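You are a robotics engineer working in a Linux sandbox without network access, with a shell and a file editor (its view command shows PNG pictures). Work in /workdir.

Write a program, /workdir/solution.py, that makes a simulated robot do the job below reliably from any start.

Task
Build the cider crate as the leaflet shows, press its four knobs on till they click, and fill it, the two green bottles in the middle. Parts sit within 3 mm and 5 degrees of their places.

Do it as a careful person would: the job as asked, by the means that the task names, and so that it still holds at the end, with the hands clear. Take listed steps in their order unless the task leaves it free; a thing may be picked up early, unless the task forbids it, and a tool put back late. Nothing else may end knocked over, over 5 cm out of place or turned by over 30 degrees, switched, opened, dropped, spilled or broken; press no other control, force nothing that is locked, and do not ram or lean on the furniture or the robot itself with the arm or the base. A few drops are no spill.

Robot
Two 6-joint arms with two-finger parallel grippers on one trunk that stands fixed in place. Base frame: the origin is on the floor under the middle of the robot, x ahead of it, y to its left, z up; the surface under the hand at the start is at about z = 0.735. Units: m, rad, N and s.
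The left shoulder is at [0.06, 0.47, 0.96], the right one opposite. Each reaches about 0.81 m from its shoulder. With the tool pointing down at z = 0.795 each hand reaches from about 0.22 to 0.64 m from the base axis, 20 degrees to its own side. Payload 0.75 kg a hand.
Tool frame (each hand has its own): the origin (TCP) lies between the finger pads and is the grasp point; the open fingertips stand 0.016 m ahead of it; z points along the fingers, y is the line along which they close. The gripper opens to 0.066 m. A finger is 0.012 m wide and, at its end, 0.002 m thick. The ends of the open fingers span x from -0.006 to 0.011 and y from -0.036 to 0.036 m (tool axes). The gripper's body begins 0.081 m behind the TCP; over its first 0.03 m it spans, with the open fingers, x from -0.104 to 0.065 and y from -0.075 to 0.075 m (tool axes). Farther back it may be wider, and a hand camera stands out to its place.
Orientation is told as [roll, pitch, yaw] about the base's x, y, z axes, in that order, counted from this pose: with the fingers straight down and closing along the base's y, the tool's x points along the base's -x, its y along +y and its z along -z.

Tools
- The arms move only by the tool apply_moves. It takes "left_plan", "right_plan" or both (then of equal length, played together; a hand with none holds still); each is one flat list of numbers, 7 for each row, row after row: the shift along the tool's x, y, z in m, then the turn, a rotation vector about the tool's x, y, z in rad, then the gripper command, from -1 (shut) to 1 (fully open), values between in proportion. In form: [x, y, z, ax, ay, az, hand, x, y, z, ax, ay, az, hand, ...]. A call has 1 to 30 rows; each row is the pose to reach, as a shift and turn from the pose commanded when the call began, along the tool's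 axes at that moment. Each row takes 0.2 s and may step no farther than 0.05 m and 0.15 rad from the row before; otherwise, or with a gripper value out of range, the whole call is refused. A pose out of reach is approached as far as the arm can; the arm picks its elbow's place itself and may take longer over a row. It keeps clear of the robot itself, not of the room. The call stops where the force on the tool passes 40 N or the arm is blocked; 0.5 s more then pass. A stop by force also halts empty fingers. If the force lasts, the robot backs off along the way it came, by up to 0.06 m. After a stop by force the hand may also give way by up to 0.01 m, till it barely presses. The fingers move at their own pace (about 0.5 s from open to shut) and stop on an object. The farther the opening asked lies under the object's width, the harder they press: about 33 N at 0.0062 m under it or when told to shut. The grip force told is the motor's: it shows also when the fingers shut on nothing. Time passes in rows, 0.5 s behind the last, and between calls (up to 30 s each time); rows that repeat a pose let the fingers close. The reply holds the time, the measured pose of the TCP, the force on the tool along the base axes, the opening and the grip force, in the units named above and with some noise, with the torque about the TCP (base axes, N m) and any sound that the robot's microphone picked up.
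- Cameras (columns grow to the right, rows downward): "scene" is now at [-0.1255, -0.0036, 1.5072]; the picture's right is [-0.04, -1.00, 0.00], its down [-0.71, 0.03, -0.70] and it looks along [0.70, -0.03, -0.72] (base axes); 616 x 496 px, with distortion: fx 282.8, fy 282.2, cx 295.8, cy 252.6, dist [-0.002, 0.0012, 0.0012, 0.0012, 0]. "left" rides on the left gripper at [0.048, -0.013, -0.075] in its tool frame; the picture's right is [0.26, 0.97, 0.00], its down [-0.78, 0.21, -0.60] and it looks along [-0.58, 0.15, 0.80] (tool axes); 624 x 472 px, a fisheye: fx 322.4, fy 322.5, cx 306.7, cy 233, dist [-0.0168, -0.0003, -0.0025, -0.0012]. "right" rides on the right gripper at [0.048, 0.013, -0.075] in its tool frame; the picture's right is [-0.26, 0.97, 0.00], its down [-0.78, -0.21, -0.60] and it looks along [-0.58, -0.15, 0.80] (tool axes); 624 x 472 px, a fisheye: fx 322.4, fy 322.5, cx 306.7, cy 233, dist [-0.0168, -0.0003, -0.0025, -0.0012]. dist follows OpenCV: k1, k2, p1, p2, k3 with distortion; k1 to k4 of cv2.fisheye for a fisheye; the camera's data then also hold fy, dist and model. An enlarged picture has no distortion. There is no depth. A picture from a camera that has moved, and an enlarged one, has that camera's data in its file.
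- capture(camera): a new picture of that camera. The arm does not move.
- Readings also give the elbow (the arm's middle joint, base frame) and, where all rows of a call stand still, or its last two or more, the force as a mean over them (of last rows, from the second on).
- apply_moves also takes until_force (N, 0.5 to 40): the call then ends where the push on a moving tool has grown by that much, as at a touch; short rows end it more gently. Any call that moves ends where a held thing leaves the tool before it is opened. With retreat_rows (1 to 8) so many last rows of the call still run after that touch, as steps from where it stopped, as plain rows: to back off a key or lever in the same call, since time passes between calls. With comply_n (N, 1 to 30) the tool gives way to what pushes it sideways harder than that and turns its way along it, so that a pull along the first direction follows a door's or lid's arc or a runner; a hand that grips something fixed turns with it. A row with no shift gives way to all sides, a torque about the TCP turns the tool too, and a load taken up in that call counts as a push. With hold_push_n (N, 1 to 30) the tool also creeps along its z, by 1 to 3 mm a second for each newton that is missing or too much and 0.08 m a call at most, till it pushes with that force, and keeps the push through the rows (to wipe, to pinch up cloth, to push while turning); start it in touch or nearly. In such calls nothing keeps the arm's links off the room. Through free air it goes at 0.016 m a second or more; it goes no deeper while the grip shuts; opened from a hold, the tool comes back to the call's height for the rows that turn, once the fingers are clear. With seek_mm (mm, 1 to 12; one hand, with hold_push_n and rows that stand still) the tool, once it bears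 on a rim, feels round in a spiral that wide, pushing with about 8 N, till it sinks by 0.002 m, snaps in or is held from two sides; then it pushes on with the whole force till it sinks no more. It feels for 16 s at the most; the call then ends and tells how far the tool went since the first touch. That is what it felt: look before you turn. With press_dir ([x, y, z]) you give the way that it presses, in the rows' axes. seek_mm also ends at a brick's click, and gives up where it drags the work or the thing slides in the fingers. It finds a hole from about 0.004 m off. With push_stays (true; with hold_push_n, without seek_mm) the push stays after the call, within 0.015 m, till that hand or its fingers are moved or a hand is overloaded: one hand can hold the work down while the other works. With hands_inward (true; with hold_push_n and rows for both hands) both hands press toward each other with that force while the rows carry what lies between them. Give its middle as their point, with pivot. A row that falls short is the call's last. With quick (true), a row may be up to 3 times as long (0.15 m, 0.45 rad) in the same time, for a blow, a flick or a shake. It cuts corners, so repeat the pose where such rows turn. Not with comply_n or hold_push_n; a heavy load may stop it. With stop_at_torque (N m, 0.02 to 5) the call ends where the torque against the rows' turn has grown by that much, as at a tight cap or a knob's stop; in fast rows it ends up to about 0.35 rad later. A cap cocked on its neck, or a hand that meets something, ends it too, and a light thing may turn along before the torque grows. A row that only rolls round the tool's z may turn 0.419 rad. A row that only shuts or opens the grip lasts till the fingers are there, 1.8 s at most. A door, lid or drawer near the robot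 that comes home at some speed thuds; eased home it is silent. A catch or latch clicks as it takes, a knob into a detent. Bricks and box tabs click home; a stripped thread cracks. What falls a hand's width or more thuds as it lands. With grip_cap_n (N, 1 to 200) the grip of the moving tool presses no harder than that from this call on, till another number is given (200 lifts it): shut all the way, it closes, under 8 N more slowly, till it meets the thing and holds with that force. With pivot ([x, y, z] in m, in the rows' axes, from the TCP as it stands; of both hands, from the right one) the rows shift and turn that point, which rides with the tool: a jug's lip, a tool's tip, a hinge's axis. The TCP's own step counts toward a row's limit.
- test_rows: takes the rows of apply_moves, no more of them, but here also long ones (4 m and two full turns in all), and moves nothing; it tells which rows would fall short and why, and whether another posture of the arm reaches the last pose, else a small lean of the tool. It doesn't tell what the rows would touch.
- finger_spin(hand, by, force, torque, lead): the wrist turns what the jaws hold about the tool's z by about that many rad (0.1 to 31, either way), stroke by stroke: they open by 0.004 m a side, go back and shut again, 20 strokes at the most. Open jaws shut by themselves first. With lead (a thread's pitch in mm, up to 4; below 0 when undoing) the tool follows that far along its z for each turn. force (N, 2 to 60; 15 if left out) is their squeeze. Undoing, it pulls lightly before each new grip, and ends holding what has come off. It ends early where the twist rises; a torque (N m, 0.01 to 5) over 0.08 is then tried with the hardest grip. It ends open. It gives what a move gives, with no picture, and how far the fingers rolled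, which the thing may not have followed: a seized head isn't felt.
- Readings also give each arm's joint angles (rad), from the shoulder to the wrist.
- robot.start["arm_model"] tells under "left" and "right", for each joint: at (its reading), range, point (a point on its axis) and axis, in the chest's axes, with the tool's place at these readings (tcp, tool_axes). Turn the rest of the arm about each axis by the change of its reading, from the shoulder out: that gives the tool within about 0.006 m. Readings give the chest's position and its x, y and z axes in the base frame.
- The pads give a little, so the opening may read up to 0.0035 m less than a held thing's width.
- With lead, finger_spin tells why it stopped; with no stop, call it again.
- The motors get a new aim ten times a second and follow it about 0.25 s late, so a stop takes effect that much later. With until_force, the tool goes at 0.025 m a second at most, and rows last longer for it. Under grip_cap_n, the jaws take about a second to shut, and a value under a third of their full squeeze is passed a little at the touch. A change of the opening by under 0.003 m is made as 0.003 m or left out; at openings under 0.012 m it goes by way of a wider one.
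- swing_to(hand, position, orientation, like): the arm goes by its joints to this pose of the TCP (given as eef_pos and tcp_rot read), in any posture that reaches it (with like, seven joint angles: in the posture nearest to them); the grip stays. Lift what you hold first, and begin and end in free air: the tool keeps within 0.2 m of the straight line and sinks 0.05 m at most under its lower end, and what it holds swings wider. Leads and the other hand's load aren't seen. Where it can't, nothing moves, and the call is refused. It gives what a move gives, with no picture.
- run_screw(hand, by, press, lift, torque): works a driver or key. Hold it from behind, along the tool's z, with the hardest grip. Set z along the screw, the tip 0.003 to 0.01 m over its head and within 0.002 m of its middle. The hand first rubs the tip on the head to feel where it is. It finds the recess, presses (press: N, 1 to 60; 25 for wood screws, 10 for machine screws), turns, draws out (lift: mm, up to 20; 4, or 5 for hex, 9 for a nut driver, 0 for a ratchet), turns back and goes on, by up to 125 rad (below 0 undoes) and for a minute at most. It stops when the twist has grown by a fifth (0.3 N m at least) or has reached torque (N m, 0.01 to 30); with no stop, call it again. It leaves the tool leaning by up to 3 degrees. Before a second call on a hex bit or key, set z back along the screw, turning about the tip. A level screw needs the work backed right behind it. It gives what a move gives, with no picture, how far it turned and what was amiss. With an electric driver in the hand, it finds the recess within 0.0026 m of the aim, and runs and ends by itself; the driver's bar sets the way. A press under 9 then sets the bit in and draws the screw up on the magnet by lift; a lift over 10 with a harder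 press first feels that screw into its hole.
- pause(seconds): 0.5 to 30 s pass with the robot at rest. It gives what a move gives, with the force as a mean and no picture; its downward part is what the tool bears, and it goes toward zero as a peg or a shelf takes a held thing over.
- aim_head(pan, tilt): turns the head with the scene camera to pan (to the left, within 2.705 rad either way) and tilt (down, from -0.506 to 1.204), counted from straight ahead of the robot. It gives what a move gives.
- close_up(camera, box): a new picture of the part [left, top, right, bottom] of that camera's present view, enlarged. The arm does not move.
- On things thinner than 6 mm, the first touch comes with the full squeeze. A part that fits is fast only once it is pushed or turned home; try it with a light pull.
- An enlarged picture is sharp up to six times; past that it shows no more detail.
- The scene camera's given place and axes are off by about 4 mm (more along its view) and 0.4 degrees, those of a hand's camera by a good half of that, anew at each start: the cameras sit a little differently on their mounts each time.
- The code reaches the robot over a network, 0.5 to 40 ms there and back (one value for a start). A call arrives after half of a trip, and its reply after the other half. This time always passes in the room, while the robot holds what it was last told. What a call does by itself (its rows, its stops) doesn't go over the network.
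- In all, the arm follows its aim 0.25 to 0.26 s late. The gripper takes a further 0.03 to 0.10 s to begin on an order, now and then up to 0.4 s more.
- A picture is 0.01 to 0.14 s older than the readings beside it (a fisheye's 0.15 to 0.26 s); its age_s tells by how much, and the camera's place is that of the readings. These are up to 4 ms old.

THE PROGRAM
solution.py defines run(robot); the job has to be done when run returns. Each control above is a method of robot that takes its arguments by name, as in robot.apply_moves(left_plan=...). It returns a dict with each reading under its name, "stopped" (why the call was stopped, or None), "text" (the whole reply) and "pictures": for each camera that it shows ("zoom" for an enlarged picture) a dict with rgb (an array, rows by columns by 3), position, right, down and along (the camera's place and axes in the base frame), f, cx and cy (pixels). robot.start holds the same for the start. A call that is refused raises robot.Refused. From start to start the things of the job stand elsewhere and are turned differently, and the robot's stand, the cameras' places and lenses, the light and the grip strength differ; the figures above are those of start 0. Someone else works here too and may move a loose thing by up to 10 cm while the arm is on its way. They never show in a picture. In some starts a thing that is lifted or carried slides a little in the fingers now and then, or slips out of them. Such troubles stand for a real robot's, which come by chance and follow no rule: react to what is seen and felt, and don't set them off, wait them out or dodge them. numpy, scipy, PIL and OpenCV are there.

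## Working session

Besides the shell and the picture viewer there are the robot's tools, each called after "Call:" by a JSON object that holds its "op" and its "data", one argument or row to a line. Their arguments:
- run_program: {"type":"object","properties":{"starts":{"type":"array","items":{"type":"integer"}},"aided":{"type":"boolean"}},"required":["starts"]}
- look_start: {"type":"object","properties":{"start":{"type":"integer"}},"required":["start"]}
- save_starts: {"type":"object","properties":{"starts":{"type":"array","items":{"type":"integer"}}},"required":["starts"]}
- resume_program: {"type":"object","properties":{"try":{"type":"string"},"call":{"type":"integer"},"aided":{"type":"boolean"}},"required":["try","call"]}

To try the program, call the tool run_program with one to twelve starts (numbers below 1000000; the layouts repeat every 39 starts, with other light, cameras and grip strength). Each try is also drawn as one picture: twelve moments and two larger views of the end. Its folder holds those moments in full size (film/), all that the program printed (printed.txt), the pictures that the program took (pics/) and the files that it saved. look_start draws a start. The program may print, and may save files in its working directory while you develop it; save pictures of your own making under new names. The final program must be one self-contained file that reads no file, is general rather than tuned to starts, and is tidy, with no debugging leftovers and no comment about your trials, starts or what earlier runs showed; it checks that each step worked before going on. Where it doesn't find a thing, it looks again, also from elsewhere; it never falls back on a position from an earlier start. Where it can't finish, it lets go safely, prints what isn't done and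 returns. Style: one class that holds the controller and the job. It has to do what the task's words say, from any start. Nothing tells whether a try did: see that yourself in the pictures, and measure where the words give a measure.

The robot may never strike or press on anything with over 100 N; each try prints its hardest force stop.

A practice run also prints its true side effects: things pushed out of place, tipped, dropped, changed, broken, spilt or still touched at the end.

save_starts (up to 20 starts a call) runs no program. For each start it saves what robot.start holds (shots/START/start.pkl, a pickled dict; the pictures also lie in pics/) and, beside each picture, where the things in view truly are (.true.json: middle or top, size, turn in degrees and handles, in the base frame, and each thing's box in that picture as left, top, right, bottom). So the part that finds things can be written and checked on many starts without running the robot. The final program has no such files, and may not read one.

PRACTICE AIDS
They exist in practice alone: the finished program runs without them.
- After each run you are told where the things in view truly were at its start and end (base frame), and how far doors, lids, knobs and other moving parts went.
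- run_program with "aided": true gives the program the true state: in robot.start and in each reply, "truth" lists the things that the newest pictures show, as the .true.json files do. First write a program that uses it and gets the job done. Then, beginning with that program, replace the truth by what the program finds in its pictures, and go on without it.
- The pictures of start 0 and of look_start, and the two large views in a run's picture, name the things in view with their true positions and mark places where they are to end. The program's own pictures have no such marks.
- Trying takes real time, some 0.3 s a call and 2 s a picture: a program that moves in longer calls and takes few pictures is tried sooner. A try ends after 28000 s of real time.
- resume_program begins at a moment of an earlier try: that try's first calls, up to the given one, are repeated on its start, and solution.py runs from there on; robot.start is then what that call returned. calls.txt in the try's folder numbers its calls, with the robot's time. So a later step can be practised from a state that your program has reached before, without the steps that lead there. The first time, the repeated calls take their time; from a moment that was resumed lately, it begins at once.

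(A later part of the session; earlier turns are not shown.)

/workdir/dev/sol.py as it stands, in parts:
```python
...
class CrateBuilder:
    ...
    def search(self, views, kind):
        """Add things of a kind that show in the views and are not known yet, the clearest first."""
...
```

```bash
cd /workdir; sed -n 1,257p src/p3_arms.py
```

```text
# ---------------------------------------------------------------- arms

UPPER_ARM, FOREARM, HAND, CRANK = 0.3059, 0.300, 0.1997, 0.1957
FULL_OPENING = 0.066
FARTHEST = 0.592                        # from shoulder to wrist
EASY_BURDEN, TOP_BURDEN = 10.0, 10.7    # N m; past the second the shoulder's motor cannot lift
JOINT_LOW = np.array([-2.0, -1.6, 0.3, -2.4, 0.22, -2.9])
JOINT_HIGH = np.array([2.0, 1.2, 2.7, 2.4, 2.1, 2.9])
STIFFNESS = np.array([80.0, 265.0, 227.0, 55.0, 105.0, 55.0])       # N m per rad

# The robot's platform under its arms, the gap that the robot keeps to it, and the hand's corners.
PLATFORM, SHYNESS = np.array(list(product((0, 0.16), (-0.7, 0.7), [0.82]))), 0.02
KNUCKLES = np.array([(x, side * y, z) for side in (-1, 1) for x, y, z in (
    (-0.024, 0.075, -0.081), (0.030, 0.075, -0.081), (0.066, 0.030, -0.066), (-0.106, 0.028, -0.081))])

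# An arm's errors: six joint offsets, a shift of its base, a lasting offset of the tool, and a
# passing one that holds only near the posture and load at which it was seen.
ERROR_SPREAD = np.array([0.02, 0.025, 0.03, 0.05, 0.05, 0.05] + [0.005] * 3 +
                        [0.003] * 3 + [0.03] * 3 + [0.0012] * 3 + [0.005] * 3)
PASSING = slice(15, 21)


def link_poses(arm, joints):
    """Poses of upper arm, forearm and tool, as the joint readings have them."""
    q = np.moveaxis(joints, -1, 0)
    swing = about(2, q[0])
    upper, fore = swing @ about(1, q[1] + CRANK), swing @ about(1, q[1] + q[2])
    tool = fore @ about(2, q[3]) @ about(1, q[4]) @ about(2, q[5])
    elbow = arm.shoulder + UPPER_ARM * upper[..., 2]
    return (pose(arm.shoulder, upper), pose(elbow, fore),
            pose(elbow + FOREARM * fore[..., 2] + HAND * tool[..., 2], tool))


def wrist_of(arm, tools):
    return tools[..., :3, 3] - HAND * tools[..., :3, 2] - arm.shoulder


def joints_of(arm, tools):
    """The joint readings at which the tool reads these poses; the arm stretches if out of reach."""
    x, y, z = np.moveaxis(wrist_of(arm, tools), -1, 0)
    square = x * x + y * y + z * z
    bend = np.arccos(np.clip((square - UPPER_ARM ** 2 - FOREARM ** 2) / (2 * UPPER_ARM * FOREARM), -1, 1))
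    lean = (np.arctan2(np.hypot(x, y), z) -
            np.arctan2(FOREARM * np.sin(bend), UPPER_ARM + FOREARM * np.cos(bend)))
    swing = np.arctan2(y, x)
    m = (about(2, swing) @ about(1, lean + bend)).swapaxes(-1, -2) @ tools[..., :3, :3]
    return np.stack([swing, lean - CRANK, bend + CRANK, np.arctan2(m[..., 1, 2], m[..., 0, 2]),
                     np.arccos(np.clip(m[..., 2, 2], -1, 1)),
                     np.arctan2(m[..., 2, 1], -m[..., 2, 0])], -1)


def true_tool(arm, joints, errors):
    tool = link_poses(arm, joints + errors[:6])[2]
    return shifted(tool, errors[6:9]) @ untwist(errors[9:15] + errors[PASSING])


def joints_for(arm, tools):
    """The joint readings at which the tool truly has these poses, as far as its errors are known."""
    errors = arm.errors
    tools = shifted(tools, -errors[6:9]) @ inverse(untwist(errors[9:15] + errors[PASSING]))
    return joints_of(arm, tools) - errors[:6]


def error_slopes(arm):
    """How the tool's true pose, along its own axes, depends on the arm's errors."""
    back = inverse(true_tool(arm, arm.joints, arm.errors))
    return np.array([twist(back @ true_tool(arm, arm.joints, arm.errors + 1e-6 * change))
                     for change in np.eye(len(arm.errors))]).T / 1e-6


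def joint_lag(arm, joints, headings, load):
    """How far the aim must lead the joints to bear gravity, friction and a load (N, downward)."""
    _, fore, tool = link_poses(arm, joints)
    nudged = link_poses(arm, joints[:, None] + 1e-6 * np.eye(6))[2]
    lever = (nudged[..., 2, 3] - tool[:, None, 2, 3]) / 1e-6
    hand_out = -lever[:, 2] - FOREARM * length(fore[:, :2, 2])
    outer = -lever[:, 2] - 0.7 * hand_out
    whole = lever[:, 2] - lever[:, 1] + 0.55 * outer + 0.035 * hand_out
    sag = lever * (0, 0, 0, 0.041, 0.017, 0)
    sag[:, 1], sag[:, 2] = -0.042 * whole - 0.004, 0.022 - 0.105 * outer
    friction = np.tile((0.0017, 0.006, 0.006, 0.0027, 0.0032, 0.0025), (len(joints), 1))
    friction[:, 1] += 0.020 * whole + 0.4 * abs(load * lever[:, 1]) / STIFFNESS[1] * (load > 0)
    return sag + headings * friction + load * lever / STIFFNESS


def gentle_joints(arm, frame, goal, span):
    """Joint readings that bring a frame on the tool close to its goal, sparing stiff joints.

    Turning the shoulder or elbow back through its friction jolts the hand, so the wrist makes
    up for them where a little height and tilt are the only price. span weighs the heading.
    """
    joints = joints_for(arm, goal @ inverse(frame))
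    nearby = [true_tool(arm, joints + 1e-6 * change, arm.errors) @ frame for change in np.eye(6)]
    slopes = np.array([(*(near - goal)[:3, 3], *turn_of(near @ inverse(goal))) for near in nearby])
    slopes = (slopes * (1, 1, 0.4, 0.06, 0.06, span)).T / 1e-6
    options = []
    for shoulder, elbow in product((False, True), repeat=2):
        still = np.array([False, shoulder, elbow, False, False, False])
        change = still * (arm.joints - joints)
        change[~still] = np.linalg.lstsq(slopes[:, ~still], -slopes @ change, rcond=None)[0]
        reversing = (joints + change - arm.joints) * arm.headings < -1e-6
        jolt = reversing[1:3] @ (0.001, 0.0005) + 0.02 * np.abs(joints + change - arm.joints)[1:3].sum()
        options.append((length(slopes @ change) + jolt, joints + change))
    return min(options, key=lambda option: option[0])[1]


def burden(arm, tools, load):
    """The moment on the shoulder, from the arm's own weight and from a load in N."""
    wrist = wrist_of(arm, tools)
    out = length(wrist[..., :2])
    bend = np.arccos(np.minimum(length(wrist) / (UPPER_ARM + FOREARM), 1))
    elbow = UPPER_ARM * np.sin(np.arctan2(out, wrist[..., 2]) - bend)
    tip = out + HAND * (tools[..., :2, 2] * wrist[..., :2]).sum(-1) / out
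    return 8.47 * elbow + 7.52 * out + (3.92 + load) * tip - 0.11


def stretch(arm, tools, load):
    """The cost of reaching so far with a load: 0 when easy, infinite when it is too much."""
    away, moment = length(wrist_of(arm, tools)), burden(arm, tools, load)
    cost = (np.maximum(away - 0.55, 0) / 0.024) ** 2 + (np.maximum(moment - EASY_BURDEN, 0) / 0.4) ** 2
    return np.where((away < FARTHEST) & (moment < TOP_BURDEN), cost, np.inf)


def strain(arm, tools, load):
    """How awkward tool poses are for an arm: by reach, by the joints' ranges and by the platform."""
    joints = joints_for(arm, tools)
    slack = np.minimum(joints - JOINT_LOW, JOINT_HIGH - joints) / (0.3, 0.2, 0.3, 1.3, 0.35, 1.2)
    gap, near = np.ones(slack.shape[:-1]), tools[..., 0, 3] < 0.36
    corners = carry(link_poses(arm, joints[near])[2], KNUCKLES) - PLATFORM.max(0) - SHYNESS
    gap[near] = corners.max(-1).min(-1) / 0.015
    slack = np.concatenate([slack, gap[..., None]], -1)
    cost = (np.clip(1 - slack, 0, None) ** 2).sum(-1) + stretch(arm, tools, load)
    return np.where((slack.min(-1) < 0) | (joints[..., 2] < CRANK + 0.4), np.inf, cost)


def tool_at(place, yaw, lean=0.0):
    """A tool pose whose fingers lean from straight down toward the heading yaw."""
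    return pose(place, about(2, yaw) @ about(1, -np.asarray(lean)) @ DOWN)


def sweep(arm, start, end, step):
    """Tool poses from one pose to another, by the way round that the wrist can roll."""
    bearings = [np.arctan2(*wrist_of(arm, tool)[1::-1]) for tool in (start, end)]
    rolls = [wrap(yaw_of(tool) - bearing) for tool, bearing in zip((start, end), bearings)]
    spin = rolls[1] + bearings[1] - rolls[0] - bearings[0]
    rest = turn_of(start[:3, :3].T @ about(2, -spin) @ end[:3, :3])
    shift = end[:3, 3] - start[:3, 3]
    count = int(np.ceil(max(length(shift), 0.22 * np.hypot(spin, length(rest)), 1e-6) / step))
    share = np.arange(1, count + 1)[:, None] / count
    return pose(start[:3, 3] + share * shift,
                about(2, share[:, 0] * spin) @ start[:3, :3] @ turn(share * rest))


def within_reach(arm, tools, reach):
    """The poses, drawn in level toward the shoulder wherever the wrist would be too far out."""
    wrist = wrist_of(arm, tools)
    allowed = np.sqrt(np.maximum(reach ** 2 - wrist[..., 2] ** 2, 0.01))
    excess = np.maximum(length(wrist[..., :2]) - allowed, 0)
    return shifted(tools, -excess[..., None] * unit(wrist * (1, 1, 0)))


def within_strength(arm, tools, load):
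    """The poses, drawn in level toward the shoulder wherever it could not lift the load."""
    too_much = burden(arm, tools, load) > TOP_BURDEN - 0.02
    for _ in range(3):
        excess = too_much * (burden(arm, tools, load) - TOP_BURDEN + 0.3) / 25
        tools = shifted(tools, -excess[..., None] * unit(wrist_of(arm, tools) * (1, 1, 0)))
    return tools


def slowed(arm, joints):
    """Rows of joint readings, with more put in wherever a burdened shoulder has to rise."""
    rows = [arm.joints]
    for row in joints:
        step = row - rows[-1]
        spare = TOP_BURDEN + 0.2 - burden(arm, link_poses(arm, rows[-1])[2], arm.load)
        count = 1 + int(max(-step[1], 0) / max(0.02 * spare, 0.005))
        rows += [row - step * k / count for k in reversed(range(count))]
    return np.array(rows[1:])


# ---------------------------------------------------------------- room to move

MARGINS = np.array([0.0, 0.002, 0.004, 0.008, 0.014, 0.022])
CROWDING = np.array([np.inf, 3.0, 1.5, 0.7, 0.3, 0.1, 0.0])     # cost by the number of margins kept


def solids(form):
    """Point sets whose hulls together cover a shape; cones come in slices."""
    angle = np.linspace(0, 2 * np.pi, 12, endpoint=False)
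    circle = 1.02 * np.column_stack([np.cos(angle), np.sin(angle), 0 * angle])
    result = []
    for corners in form.corners:
        lower, upper = corners[0::2], corners[1::2]
        count = 1 + int(length((upper - lower)[:, :2]).max() / 0.01)
        result += [np.vstack([lower + (upper - lower) * (k + j) / count for j in (0, 1)])
                   for k in range(count)]
    for x, y, z0, z1, r0, r1 in form.cones[:, :6]:
        count = 1 + int(min(abs(r1 - r0), z1 - z0) / 0.004)
        rims = [(x, y, z0 + (z1 - z0) * k / count) + (r0 + (r1 - r0) * k / count) * circle
                for k in range(count + 1)]
        result += [np.vstack(pair) for pair in zip(rims, rims[1:])]
    return result


def height_maps(bodies):
    """For each of the margins, the height below which a point comes too near to a body or the robot."""
    top = np.zeros(MAP_SIZE, np.float32)
    pieces = [PLATFORM] + [carry(body.pose, solid) for body in bodies for solid in solids(body.shape)]
    for piece in sorted(pieces, key=lambda points: points[:, 2].max()):
        cells = np.rint(16 * (piece[:, 1::-1] - MAP_CORNER[::-1]) / CELL).astype(np.int32)
        cv2.fillConvexPoly(top, cv2.convexHull(cells), piece[:, 2].max(), shift=4)
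    maps = [np.maximum(top, np.float32(TABLE - 0.001))]
    for margin, more in zip(MARGINS[1:], np.diff(MARGINS)):
        radius = round(more / CELL)
        disc = np.hypot(*np.indices((2 * radius + 1,) * 2) - radius) < radius + 0.3
        top = cv2.dilate(top, disc.astype(np.uint8))
        maps.append(np.maximum(top + np.float32(0.3 * margin), maps[0]))
    return np.array(maps)


def read_map(maps, points):
    cells = np.rint((points[..., :2] - MAP_CORNER) / CELL).astype(int)
    return maps[..., cells[..., 0].clip(0, MAP_SIZE[0] - 1), cells[..., 1].clip(0, MAP_SIZE[1] - 1)]


def crowding(maps, points):
    """Cost of how near each set of points comes to the bodies: infinite where it touches one."""
    return CROWDING[(points[..., 2] > read_map(maps, points)).all(-1).sum(0)]


def skin(form, spacing=0.012):
    """Points all over a shape's surface, close enough that no post can pass between them."""
    points = [form.points[::2]]
    for corners, face in product(form.corners, BLOCK_FACES):
        a, b, c, d = corners[face]
        u, v = (np.linspace(0, 1, 2 + int(length(side) / spacing))[:, None] for side in (b - a, c - a))
        near, far = a + u * (b - a), c + u * (d - c)
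        points.append((near + v[:, None] * (far - near)).reshape(-1, 3))
    points = np.concatenate(points)
    return points[np.unique(np.rint(points / (spacing / 2)), axis=0, return_index=True)[1]]


@lru_cache(maxsize=None)
def hand_skin(opening_mm):
    """Points on the hand, and across the root of the fingers, where no post can enter."""
    root = shape([block((-0.02, -0.02, -0.062), (0.026, 0.02, -0.06), METAL)])
    return np.vstack([skin(hand_shape(opening_mm)), skin(root)])


def arm_points(arm, tools, opening):
    """Points of the hand and along the forearm's underside, for each pose of the tool."""
    fore = link_poses(arm, joints_for(arm, tools) + arm.errors[:6])[1]
    under = [(0.036, y, z) for y in (-0.025, 0, 0.025) for z in np.linspace(0.1, FOREARM + 0.03, 12)]
    return np.concatenate([carry(tools, hand_skin(round(1000 * opening))), carry(fore, under)], -2)
```

```bash
cd /workdir; grep -nE "TROUBLE|SURVEY|WAY|PLACED|STATION" runs/039_start156/log.txt | cut -c1-260 | tail -50
```

```text
1:[7 6s] SURVEY head [-0.2 -2.7 -3.   2.   1.6 -1.1] new 23 gone [] moved [] missing []
8:[15 33s] STATION  (0.3840 0.0020 0.7350 yaw 15.0 tilt 0.0) 33.4 4 33 1337 1334 1434
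9:[15 33s] WAY right long - RELAY cost 3.2 lean 0 (0.2783 -0.0056 0.7350 yaw -88.5 tilt 0.0) (0.3900 -0.5250 0.7350 yaw 180.0 tilt 0.0)
34:[39 91s] WAY right long - RELAY cost 3.5 lean 20 (0.3756 0.0405 0.7350 yaw -86.2 tilt 0.0) (0.5900 -0.5250 0.7350 yaw -150.0 tilt 0.0)
55:[60 125s] WAY left crate - RELAY cost 4.6 lean 42 (0.5190 0.0241 0.7350 yaw 84.0 tilt 0.0) (0.3840 0.0020 0.7350 yaw -165.0 tilt 0.0)
78:[84 168s] WAY right divider (0, 0.034, 0)  cost 0.5 lean 12 (0.3411 -0.1815 0.7430 yaw -0.1 tilt 0.0) (0.3524 -0.0065 0.7490 yaw 105.0 tilt 0.0)
114:[118 217s] PLACED divider True
115:[118 217s] WAY right divider (0, -0.034, 0)  cost 0.8 lean 24 (0.3408 -0.2316 0.7430 yaw 179.9 tilt 0.0) (0.4182 0.0106 0.7490 yaw -74.7 tilt 0.0)
151:[151 259s] PLACED divider True
152:[151 259s] WAY left short (1, 0.11, 0)  cost 1.2 lean 10 (0.6021 0.4286 0.7350 yaw -78.5 tilt 0.0) (0.2791 -0.0272 0.7490 yaw -74.7 tilt 0.0)
157:[156 275s] TROUBLE RuntimeError('a long is not where it was') 
160:[166 287s] SURVEY head [-0.4 -2.6 -3.5  1.8  1.9 -1.7] new [] gone [] moved [] missing ['long']
169:[174 317s] STATION  (0.3853 0.0020 0.7351 yaw -164.7 tilt 0.0) 17.5 4 17 1712 1713 1713
170:[174 317s] WAY left short (1, 0.11, 0)  cost 1.2 lean 10 (0.6013 0.4288 0.7350 yaw -78.4 tilt 0.0) (0.2792 -0.0270 0.7491 yaw 105.3 tilt 0.0)
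183:[187 351s] TROUBLE RuntimeError('the left arm was stopped: stopped in row 9 (left hand): the held thing left the tool; the commanded pose is now the measured one') 
186:[197 362s] SURVEY head [-0.4 -2.6 -3.5  1.8  1.9 -1.7] new [] gone [] moved [('short', [11.3, 0.6])] missing []
187:[197 362s] STATION  (0.3853 0.0020 0.7351 yaw -164.7 tilt 0.0) 17.8 4 18 1712 1713 1713
188:[197 362s] WAY left short (1, 0.11, 0)  cost 1.3 lean 10 (0.5183 0.2594 0.7350 yaw -179.4 tilt 0.0) (0.2792 -0.0271 0.7491 yaw 105.3 tilt 0.0)
199:[208 393s] TROUBLE RuntimeError('the left arm was stopped: stopped in row 13 (left hand): the held thing left the tool; the commanded pose is now the measured one') 
202:[218 405s] SURVEY head [-0.3 -2.6 -3.6  1.6  1.7 -1.8] new [('short', '(0.5138 0.2493 0.7350 yaw -14.8 tilt 0.0)')] gone [('short', '(0.4162 0.1520 0.7350 yaw 150.7 tilt 0.0)')] moved [('short', [2.4, -1.9])] missing []
203:[218 405s] STATION  (0.3852 0.0020 0.7351 yaw -164.7 tilt 0.0) 18.0 4 18 1712 1713 1713
204:[218 405s] WAY left short (1, 0.11, 0)  cost 1.3 lean 10 (0.5221 0.3108 0.7350 yaw 179.8 tilt 0.0) (0.2791 -0.0271 0.7491 yaw 105.3 tilt 0.0)
241:[252 463s] PLACED short True
242:[252 463s] WAY left short (1, -0.11, 0)  cost 4.0 lean 0 (0.5839 0.4006 0.7350 yaw -75.8 tilt 0.0) (0.4912 0.0321 0.7491 yaw 105.7 tilt 0.0)
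246:[255 472s] TROUBLE RuntimeError('a short is not where it was') 
249:[265 484s] SURVEY head [-0.4 -2.6 -4.3  1.6  1.7 -1.9] new [('short', '(0.5691 0.4589 0.7350 yaw -75.8 tilt 0.0)')] gone [] moved [] missing []
263:[281 510s] SURVEY head [-0.4 -2.4 -4.2  1.7  1.7 -2.1] new [('short', '(0.5064 0.2466 0.7350 yaw -8.6 tilt 0.0)')] gone [('short', '(0.5189 0.2671 0.7350 yaw -17.0 tilt 0.0)')] moved [('short', [-11.0, -15.4])] missing []
268:[285 519s] TROUBLE RuntimeError('a short is not where it was') 
271:[295 531s] SURVEY head [-0.1 -2.2 -4.3  1.8  1.5 -2.1] new [('short', '(0.5694 0.2688 0.7350 yaw -8.5 tilt 0.0)')] gone [] moved [] missing []
285:[311 559s] SURVEY head [-0.1 -2.2 -4.3  1.8  1.5 -2.1] new [] gone [] moved [('short', [-1.8, -7.5])] missing []
287:[311 559s] STATION  (0.3856 0.0020 0.7351 yaw -164.3 tilt 0.0) 16.2 4 16 1712 1713 1718
288:[311 559s] WAY left short (1, -0.11, 0)  cost 4.1 lean 0 (0.5688 0.4589 0.7350 yaw -75.9 tilt 0.0) (0.4915 0.0317 0.7491 yaw -74.3 tilt 0.0)
325:[345 617s] PLACED short True
326:[345 617s] WAY left long (2, 0, -0.076)  cost 0.1 lean 0 (0.3506 0.3092 0.7350 yaw -75.9 tilt 0.0) (0.3652 0.0750 0.7672 yaw 15.5 tilt 0.0)
354:[370 653s] TROUBLE RuntimeError('a crate is not where it was') 
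357:[379 665s] SURVEY head [-0.1 -2.2 -4.3  1.8  1.5 -2.1] new [] gone [] moved [] missing []
358:[379 665s] TROUBLE in recover RuntimeError('the crate is not to be seen')
360:[386 694s] SURVEY head [-0.1 -2.2 -4.3  1.8  1.5 -2.1] new [] gone [] moved [] missing []
361:[386 694s] TROUBLE in recover RuntimeError('the crate is not to be seen')
364:[394 723s] SURVEY head [-0.1 -2.2 -4.3  1.8  1.5 -2.1] new [] gone [] moved [] missing []
365:[394 723s] TROUBLE in recover RuntimeError('the crate is not to be seen')
367:[401 750s] SURVEY head [-0.1 -2.2 -4.3  1.8  1.5 -2.1] new [] gone [] moved [] missing []
368:[401 750s] TROUBLE in recover RuntimeError('the crate is not to be seen')
370:[408 777s] SURVEY head [-0.1 -2.2 -4.3  1.8  1.5 -2.1] new [] gone [] moved [] missing []
371:[408 777s] TROUBLE in recover RuntimeError('the crate is not to be seen')
374:[416 806s] SURVEY head [-0.1 -2.2 -4.3  1.8  1.5 -2.1] new [] gone [] moved [] missing []
375:[416 806s] TROUBLE in recover RuntimeError('the crate is not to be seen')
376:[416 806s] WAY left long - RELAY cost 2.3 lean 2 (0.2572 0.5503 1.0175 yaw -0.1 tilt 2.2) (0.3650 0.6500 0.7350 yaw -30.0 tilt 0.0)
```

```bash
cd /workdir; ls runs/039_start156 | grep -vE "look_|truth_|state_" | tr '\n' ' '; ls runs/039_start156/film
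```

```text
calls.txt film film.png log.txt moves.pkl pics printed.txt solution.py table_0007.pkl table_0166.pkl table_0197.pkl table_0218.pkl table_0265.pkl table_0281.pkl table_0295.pkl table_0311.pkl table_0379.pkl table_0386.pkl table_0394.pkl table_0401.pkl table_0408.pkl table_0416.pkl things.txt 00_0s.png
01_29s.png
02_86s.png
03_119s.png
04_159s.png
05_197s.png
06_264s.png
07_332s.png
08_427s.png
09_525s.png
10_691s.png
11_848s.png
```

```bash
cd /workdir; dev/lg 039_start156 345 386 'xxxxx' 230 | head -70; cat runs/039_start156/things.txt | cut -c1-220 | head -50
```

```text
[345 617s] look l hand [-0. -0.2 -0.1] [-1.6 1.8 -0.8] 35/55 0.59 all 2045/2250
[345 617s] crate [0.4 -0.2 -0.] [0. -0. -2.] sd [0.1 0.1 0.] 946/1084 0.85
[345 617s] short [0.2 -0.2 0.1] [-1.4 -0.3 -3.8] sd [0.2 0.2 0.2] 185/192 0.89
[345 617s] INSPECT short 0.12 [-0.3 -0.2 0.1] [-0. -0.1 -0.1]
[345 617s] PLACED short True
[345 617s] WAY left long (2, 0, -0.076) cost 0.1 lean 0 (0.3506 0.3092 -75.9) (0.3652 0.0750 0.7672 15.5)
[347 627s] l 38 rows z 63.7 miss [-2.5 2.6 -0.3] [0.3 2.8 3.6] F [-0.6 -0.5 2.4] open 49.8
[348 627s] look l hand [-0.8 0.5 -0.] [-1.4 0.8 -1.3] 31/34 0.86 all 747/815 REFUTED ['long 0/10 0.23']
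[348 627s] long [-0. 0.3 0.] [0. 0. -2.2] sd [0.5 0.3 0.1] 115/115 1.00
[349 628s] l 1 rows z 41.1 miss [-1.6 2.9 -0.9] [8.3 11.5 5.6] F [0.1 0.6 4.8] open 36.0
[350 629s] l 1 rows z 27.7 miss [0.7 -0.7 0.7] [-1.9 -7.2 -3.8] F [2.4 0.3 4.6] open 36.0
[351 630s] l 1 rows z 18.6 miss [-1.1 -0.2 -1.4] [3.3 0.9 5.6] F [0.8 -0.1 3.9] open 36.0
[351 630s] lower 3 calls, ends [-1.3 -0.1 -1.4] [-1.4 -7.6 5.8]
[353 633s] l 4 rows z 43.6 miss [-0.4 -0.5 0.2] [2.7 8.2 0.7] F [-1.1 0.8 -9.] open 20.8
[355 639s] l 22 rows z 136.4 miss [1.7 -1.7 1.9] [-9.8 -2.7 -4.9] F [-8. 11.9 -1.3] open 20.8
[357 639s] look l hand [-0.3 -0.2 0.1] [-0.1 -2.8 1.1] 180/199 0.89 all 2127/2292
[357 639s] crate [-0. -0.1 -0.] [0. 0. 0.7] sd [0.1 0.1 0.] 868/982 0.84
[357 639s] long [-0.6 -0.4 -2.] [-0.4 -3. 1.6] sd [0.4 0.1 0.4] 165/176 0.92
[358 641s] l 1 rows z 128.4 miss [0.6 -0.5 -0.3] [0.4 -2.5 -1.8] F [-8.5 11. -1.2] open 20.8
[359 642s] l 1 rows z 126.4 miss [-1.1 -1.2 1.6] [-5.8 3.1 4.3] F [-7. 8.7 -0.1] open 20.8
[360 643s] l 1 rows z 125.1 miss [-0. -0.2 0.3] [0.5 1. -8.7] F [-5.8 7.1 1.6] open 20.8
[361 644s] l 1 rows z 123.8 miss [0.5 0.1 -1.3] [5.6 -3.9 0.3] F [-8.4 10.2 -0.3] open 20.8
[362 645s] l 1 rows z 121.2 miss [1.2 -0.9 -0.7] [-8. -2.3 0.6] F [-4.3 4.2 0.9] open 20.8
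[363 646s] l 1 rows z 120.9 miss [1.2 -0.8 2.] [-9.3 -3.3 0.6] F [-0.7 0.4 2.5] open 20.8
[364 648s] l 1 rows z 116.6 miss [0.9 -1.9 1.4] [0.2 -4.2 -1.] F [1.6 -1.9 4.4] open 20.8
[365 649s] l 1 rows z 107.6 miss [0.5 -2. 2.] [-2. -4. -0.1] F [1.5 -2.1 4.1] open 20.8
[366 650s] l 1 rows z 97.9 miss [0.8 -1.8 2.3] [-9.1 -8.3 -1.3] F [0.8 -1.8 3.9] open 20.8
[367 651s] l 1 rows z 93.2 miss [0.7 -2. 7.6] [-11.4 -7.1 -2.] F [-0.3 -0.5 14.1] open 20.8
[367 651s] lower 10 calls, ends [0.9 -2.3 40.6] [-11.4 -7.1 -2.]
[368 653s] l 4 rows z 124.9 miss [-3.6 3.6 -11.6] [16.3 16.5 0.3] F [2.3 -2.9 -13.] open 21.1
[370 653s] look l hand [1.1 0.3 0.5] [1.4 3.5 0.6] 154/197 0.48 all 1102/2151 REFUTED ['crate 264/885 0.22', 'short 37/147 0.22', 'divider 28/106 0.24', 'divider 32/155 0.18', 'short 19/55 0.20']
[370 653s] crate [10.8 4.4 0.] [-0. 0. -4.2] sd [0.1 0.1 0.] 264/885 0.22
[370 653s] long [1.6 0.5 -0.1] [-4.7 22.9 -2.1] sd [0.5 0.2 0.5] 141/174 0.48
[370 653s] TROUBLE RuntimeError('a crate is not where it was') 
[372 656s] l 4 rows z 140.2 miss [-1.7 4.4 -10.7] [24.1 10.2 5.3] F [2.6 -2.4 -13.4] open 21.1
[376 665s] l 29 rows z 307.7 miss [-0.8 1.8 2.6] [2.1 -3.8 -1.1] F [-6.8 -1.8 -10.5] open 21.1
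[379 665s] SURVEY head [-0.1 -2.2 -4.3 1.8 1.5 -2.1] new [] gone [] moved [] missing []
[379 665s] TROUBLE in recover RuntimeError('the crate is not to be seen')
[381 693s] l 4 rows z 331.5 miss [-1.3 0.6 -2.7] [-1.7 9. -0.4] F [-5.2 -3.3 -11.] open 21.1
[386 694s] SURVEY head [-0.1 -2.2 -4.3 1.8 1.5 -2.1] new [] gone [] moved [] missing []
[386 694s] TROUBLE in recover RuntimeError('the crate is not to be seen')
  long   (0.3671 0.6523 0.7438 yaw -29.9 tilt 1.2)
  long   (0.3909 -0.5259 0.7350 yaw -179.9 tilt 0.0)
  long   (0.2743 0.2695 0.7350 yaw -93.3 tilt 0.0)
  short   (0.5339 0.2071 0.7350 yaw 179.8 tilt 0.0)
  leaflet   (0.6776 -0.0940 0.7351 yaw -94.0 tilt 0.0)
  bottle green  (0.5117 -0.2982 0.7349 yaw -0.0 tilt 0.0)
  bottle brown  (0.4642 -0.2035 0.7350 yaw -0.1 tilt 0.0)
  bottle brown  (0.4708 -0.3923 0.7350 yaw -0.0 tilt 0.0)
  bottle brown  (0.5806 -0.1938 0.7349 yaw 0.1 tilt 0.0)
  bottle green  (0.6084 -0.3037 0.7349 yaw 0.0 tilt 0.0)
  bottle brown  (0.5819 -0.4012 0.7350 yaw 0.0 tilt 0.0)
  knob   (0.3208 -0.3015 0.7350 yaw 0.0 tilt 0.0)
  knob   (0.3746 -0.3196 0.7350 yaw 0.0 tilt 0.0)
  knob   (0.2986 -0.4504 0.7350 yaw 0.0 tilt 0.0)
  knob   (0.3944 -0.3644 0.7350 yaw -0.0 tilt 0.0)
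  rack   (0.3409 -0.2066 0.7350 yaw 179.9 tilt 0.0)
  long   (0.5898 -0.5246 0.7350 yaw -149.6 tilt 0.0)
  short   (0.5699 0.2808 0.7350 yaw -4.2 tilt 0.0)
  crate   (0.3954 0.0069 0.7351 yaw -165.1 tilt 0.0)
  short  (1, 0.11, 0) (0.2891 -0.0215 0.7492 yaw 104.9 tilt 0.0)
  divider  (0, -0.034, 0) (0.4289 0.0152 0.7492 yaw -75.3 tilt 0.1)
  divider  (0, 0.034, 0) (0.3628 -0.0013 0.7494 yaw 104.7 tilt 0.0)
  short  (1, -0.11, 0) (0.5017 0.0352 0.7491 yaw -75.1 tilt 0.0)
```

View /workdir/runs/039_start156/film.png

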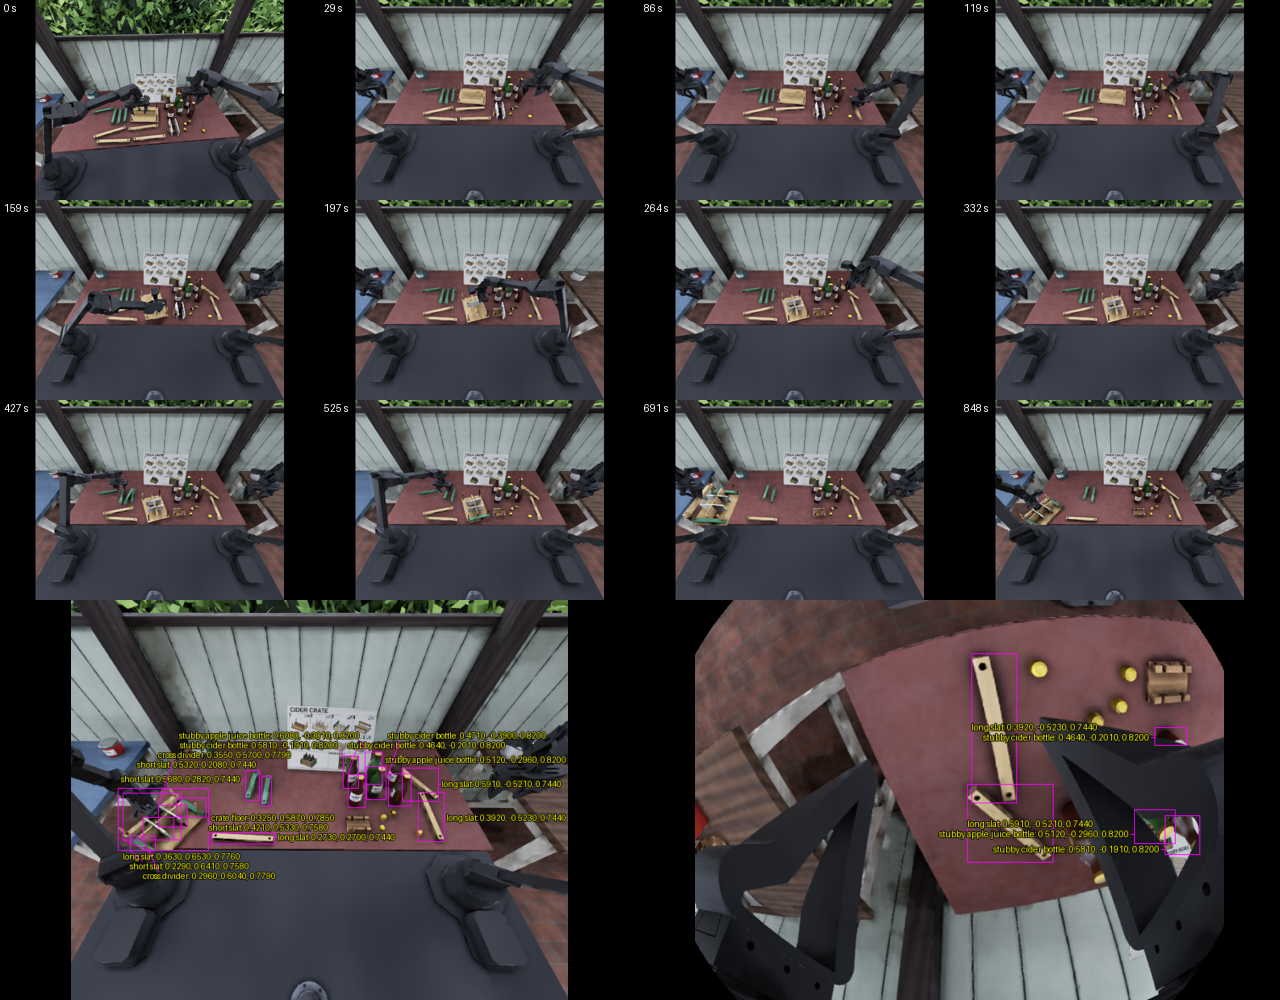

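```bash
cd /workdir; cat > dev/t24.py <<'E'
"parts that stuck on the way down"
import sys,glob,re
tot={}
for d in sorted(sum([glob.glob(a) for a in sys.argv[1:]],[])):
    way=None; L=open(d+'/log.txt').read().split('\n')
    for i,l in enumerate(L):
        m=re.search(r'WAY (\w+) (\w+) (\(.*?\)|-) *(RELAY)?',l)
        if m: way=m; tot[m[2]]=tot.get(m[2],0)+(m[3]!='-')
        m=re.search(r'lower (\d+) calls, ends \[(.*?)\] \[(.*?)\]',l)
        if m and way:
            v=list(map(float,m[2].split())); op=re.search(r'open ([\d.]+)',L[i-1]); F=re.search(r'F \[(.*?)\]',L[i-1])
            if v[2]>4.4 and way[2]!='bottle' and op and float(op[1])<(24 if way[2]!='divider' else 8) and float(op[1])>2:
                print(d[-12:],l.split(']')[0],way[2],way[3],v,m[3].split(),'F',F[1].split()[2])
print(tot)
E
python dev/t24.py 'runs/03[6-9]_*'
```

```text
036_start109 [509 768s knob (5, 0.11, 0.076) [3.5, 6.3, 5.5] ['9.3', '-4.7', '8.9'] F 3.7
036_start111 [387 593s long (4, 0, -0.076) [1.8, -1.4, 4.9] ['-8.', '-9.', '0.3'] F 15.4
/036_start86 [515 771s knob (5, -0.11, 0.076) [2.2, 3.8, 5.0] ['10.1', '-10.7', '-2.8'] F 4.3
/036_start88 [512 817s knob (5, 0.11, -0.076) [2.3, 3.6, 7.6] ['16.6', '-8.1', '5.'] F 6.6
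/036_start88 [516 820s knob (5, 0.11, -0.076) [3.6, 3.2, 30.0] ['18.8', '-10.9', '2.4'] F -1.9
037_start117 [547 834s knob (5, 0.11, 0.076) [2.2, 4.5, 31.3] ['10.8', '-7.2', '2.1'] F 3.4
037_start117 [561 848s knob (5, 0.11, 0.076) [-2.6, 5.0, 13.4] ['46.5', '-31.9', '-81.'] F 9.2
037_start120 [483 770s knob (5, -0.11, 0.076) [3.5, 3.7, 6.1] ['9.9', '-9.7', '1.'] F 5.8
037_start130 [382 628s long (2, 0, -0.076) [0.8, -1.9, 42.0] ['-6.7', '-5.2', '-1.4'] F 17.2
037_start130 [539 832s long (4, 0, 0.076) [4.6, -6.1, 32.1] ['-28.7', '-19.', '0.8'] F 15.8
037_start130 [658 1022s knob (5, 0.11, 0.076) [5.6, 6.2, 11.4] ['23.6', '-20.3', '2.3'] F 12.4
038_start132 [400 695s long (2, 0, -0.076) [3.2, 2.5, 69.2] ['20.2', '-22.3', '2.7'] F 23.3
038_start141 [304 532s short (1, 0.11, 0) [4.9, 4.5, 85.2] ['25.', '-17.6', '6.'] F 23.2
038_start141 [410 674s short (3, -0.11, 0) [4.1, -3.8, 49.2] ['-16.4', '-23.2', '-7.3'] F 24.3
038_start142 [232 370s long (2, 0, 0.076) [2.6, -2.4, 40.2] ['-10.9', '-10.5', '-2.'] F 14.
038_start142 [385 581s long (4, 0, 0.076) [2.2, -1.7, 4.8] ['-8.7', '-11.1', '-1.8'] F 12.3
038_start145 [495 773s knob (5, 0.11, -0.076) [4.0, 3.3, 4.5] ['10.', '-4.8', '-36.5'] F 4.1
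039_start153 [561 852s knob (5, -0.11, -0.076) [3.8, 5.4, 12.1] ['22.7', '-11.1', '1.'] F 16.2
039_start156 [367 651s long (2, 0, -0.076) [0.9, -2.3, 40.6] ['-11.4', '-7.1', '-2.'] F 14.1
039_start158 [299 471s long (2, 0, -0.076) [0.2, -1.3, 41.0] ['-11.5', '-0.', '-3.2'] F 11.1
039_start158 [524 798s knob (5, 0.11, 0.076) [1.8, 5.7, 6.0] ['22.5', '-2.9', '1.9'] F 4.3
039_start158 [537 812s knob (5, 0.11, 0.076) [1.8, 5.6, 8.1] ['17.5', '0.', '-5.5'] F 7.7
039_start158 [546 821s knob (5, 0.11, 0.076) [2.4, 5.4, 7.2] ['17.5', '-5.3', '-2.2'] F 6.7
039_start172 [280 481s long (2, 0, 0.076) [1.4, -0.9, 41.3] ['-7.9', '-11.4', '2.3'] F 18.4
039_start172 [294 496s long (2, 0, 0.076) [2.2, -2.9, 41.3] ['-14.1', '-9.9', '-1.9'] F 19.
039_start172 [309 512s long (2, 0, 0.076) [2.7, -1.9, 41.4] ['-6.9', '-9.4', '-2.6'] F 18.8
039_start172 [321 524s long (2, 0, 0.076) [1.9, -1.3, 41.0] ['-11.8', '-8.2', '-5.1'] F 17.7
039_start172 [505 799s long (4, 0, 0.076) [2.1, -1.8, 6.3] ['-5.2', '-8.2', '-1.8'] F 18.5
039_start185 [351 582s long (2, 0, -0.076) [3.6, 4.6, 50.1] ['12.7', '-12.7', '1.4'] F 4.
039_start185 [442 709s short (3, -0.11, 0) [3.9, 6.4, 49.8] ['13.3', '-27.3', '15.8'] F 26.1
039_start186 [478 774s knob (5, -0.11, 0.076) [1.7, 3.7, 29.9] ['14.3', '-3.', '-4.7'] F 2.8
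039_start190 [175 358s divider (0, -0.034, 0) [3.7, 5.9, 43.8] ['21.1', '-14.5', '-3.'] F 3.4
039_start190 [186 369s divider (0, -0.034, 0) [4.5, 5.4, 53.4] ['22.6', '-13.3', '-0.6'] F 3.1
039_start190 [200 384s divider (0, -0.034, 0) [4.6, 4.6, 52.9] ['11.', '-8.8', '-9.7'] F 2.9
{'crate': 0, 'divider': 98, 'short': 205, 'long': 197, 'knob': 205, 'bottle': 344}
```

```bash
cd /workdir; cat > dev/t25.py <<'E'
"lift after a stuck part, and the end heights of slats"
import sys,glob,re,numpy as np
E={}
for d in sorted(sum([glob.glob(a) for a in sys.argv[1:]],[])):
    way=None; L=open(d+'/log.txt').read().split('\n')
    for i,l in enumerate(L):
        m=re.search(r'WAY (\w+) (\w+) (\(.*?\)|-) *(RELAY)?',l)
        if m: way=m
        m=re.search(r'lower (\d+) calls, ends \[(.*?)\] \[(.*?)\]',l)
        if m and way:
            v=list(map(float,m[2].split())); op=re.search(r'open ([\d.]+)',L[i-1])
            if way[2]!='bottle' and op and float(op[1])<(24 if way[2]!='divider' else 8) and float(op[1])>2 and way[3]!='-':
                if v[2]>5: print(d[-3:],way[2],v[2],re.sub(r' +',' ',L[i+1])[:90])
                else: E.setdefault((way[2],way[3][1]),[]).append(v[2])
for k,v in E.items(): print(k,len(v),np.percentile(v,[0,10,50,90,98,100]).round(1))
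E
python dev/t25.py 'runs/03[89]_*'
```

```text
132 long 69.2 [401 696s] r 2 rows z 135.7 miss [ 0.9 -1. 0.6] [ 0. -7.6 3.8] F [-0.2 -0.2 -7.7] open 20.
141 short 85.2 [305 533s] r 2 rows z 134.4 miss [ 1.7 1.3 -0.7] [ 9.5 -7.9 1.2] F [ 1.1 1.8 -6.3] open 20
141 short 49.2 [411 675s] l 2 rows z 137.8 miss [-0.8 3.2 -0.5] [ 1.3 -3.1 -0.4] F [ 1.1 -0.8 -7.7] open 
142 long 40.2 [233 372s] l 4 rows z 135.2 miss [-0.6 0.3 -0.1] [-0.9 0.5 3.6] F [ 2.3 -1.9 -6.5] open 20
153 knob 12.1 [562 853s] r 2 rows z 136.3 miss [ 1.2 -0.4 -1. ] [-2.7 -0.3 -0.7] F [ 1.5 1.5 -6.3] open 
156 long 40.6 [368 653s] l 4 rows z 124.9 miss [ -3.6 3.6 -11.6] [16.3 16.5 0.3] F [ 2.3 -2.9 -13. ] ope
158 long 41.0 [300 473s] l 4 rows z 139.6 miss [0.5 0.9 2.3] [-1.6 -4.7 3.8] F [ 0.1 0.4 -6.5] open 20.9
158 knob 6.0 [525 800s] r 3 rows z 139.3 miss [-0.1 -0.1 0.1] [ 5.9 4.2 -2.9] F [ 2.1 5.5 -6.3] open 19
158 knob 8.1 [538 813s] r 2 rows z 136.8 miss [ 0.8 0.2 -2.7] [ 1.7 2.7 -4. ] F [ 1.2 2.1 -6.5] open 19
158 knob 7.2 [547 822s] r 2 rows z 137.3 miss [-2.6 0.2 -1.4] [-2.9 -0.1 0.8] F [ 3.9 10. -5. ] open 19
172 long 41.3 [281 483s] l 4 rows z 136.4 miss [-0. -0.2 1.7] [-1.6 -2.6 -0.9] F [ 2. -2.3 -6.7] open 20
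172 long 41.3 [295 498s] l 4 rows z 133.0 miss [-1.5 0.7 -1.1] [-3.6 1.8 0.4] F [ 1.2 -1.3 -6.7] open 20
172 long 41.4 [310 513s] l 4 rows z 135.2 miss [-1. 1.3 1.2] [ 3.7 -0.7 -0.3] F [ 2.6 -3.2 -7. ] open 20
172 long 41.0 [322 526s] l 4 rows z 131.9 miss [-1. 0.9 -2.1] [ 5.9 2.6 -3.3] F [ 2.3 -2.4 -6.9] open 20
172 long 6.3 [506 801s] l 4 rows z 133.8 miss [-0.9 0.3 -2.7] [ 9.3 9.5 -0.7] F [ 1.8 -2.4 -7.3] open 2
185 long 50.1 [352 584s] r 3 rows z 135.9 miss [ 0.3 1.6 -0.6] [-2.8 -3.2 6.2] F [ 3.9 2.6 -6.6] open 21
185 short 49.8 [443 710s] r 2 rows z 136.4 miss [-0.3 -0.6 0.6] [3.8 1.2 2.3] F [ 0.4 1.3 -6.9] open 21.0
186 knob 29.9 [479 776s] r 1 rows z 137.7 miss [ 0.8 1.2 -1.2] [ 0.4 -1.1 -0.4] F [ 1.5 5.5 -4.4] open 1
190 divider 43.8 [176 360s] r 3 rows z 143.2 miss [-0.1 0.5 1.2] [-0.8 3.1 3.5] F [-0.4 -0.2 -5.9] open 4.8
190 divider 53.4 [187 371s] r 2 rows z 143.8 miss [ 1.2 -0.6 2. ] [ 8.4 -12.8 -3.3] F [ 8. 9.9 -5.4] open 4
190 divider 52.9 [201 385s] r 2 rows z 141.7 miss [ 1.7 1.6 -0.1] [ 3. -1.1 -4.6] F [ 1.9 2.5 -6.6] open 4.
('divider', '0') 46 [-0.5 -0.1  0.1  1.   1.8  3.2]
('short', '1') 46 [-1.4 -0.6  0.   0.6  4.   4.3]
('long', '2') 44 [-0.9 -0.4  0.3  1.2  1.5  1.6]
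('short', '3') 44 [-0.7 -0.4  0.1  0.7  1.2  1.6]
('long', '4') 44 [-0.9 -0.3  0.2  1.3  2.7  4.8]
('knob', '5') 97 [-0.7  0.4  1.2  2.8  4.   4.5]
```

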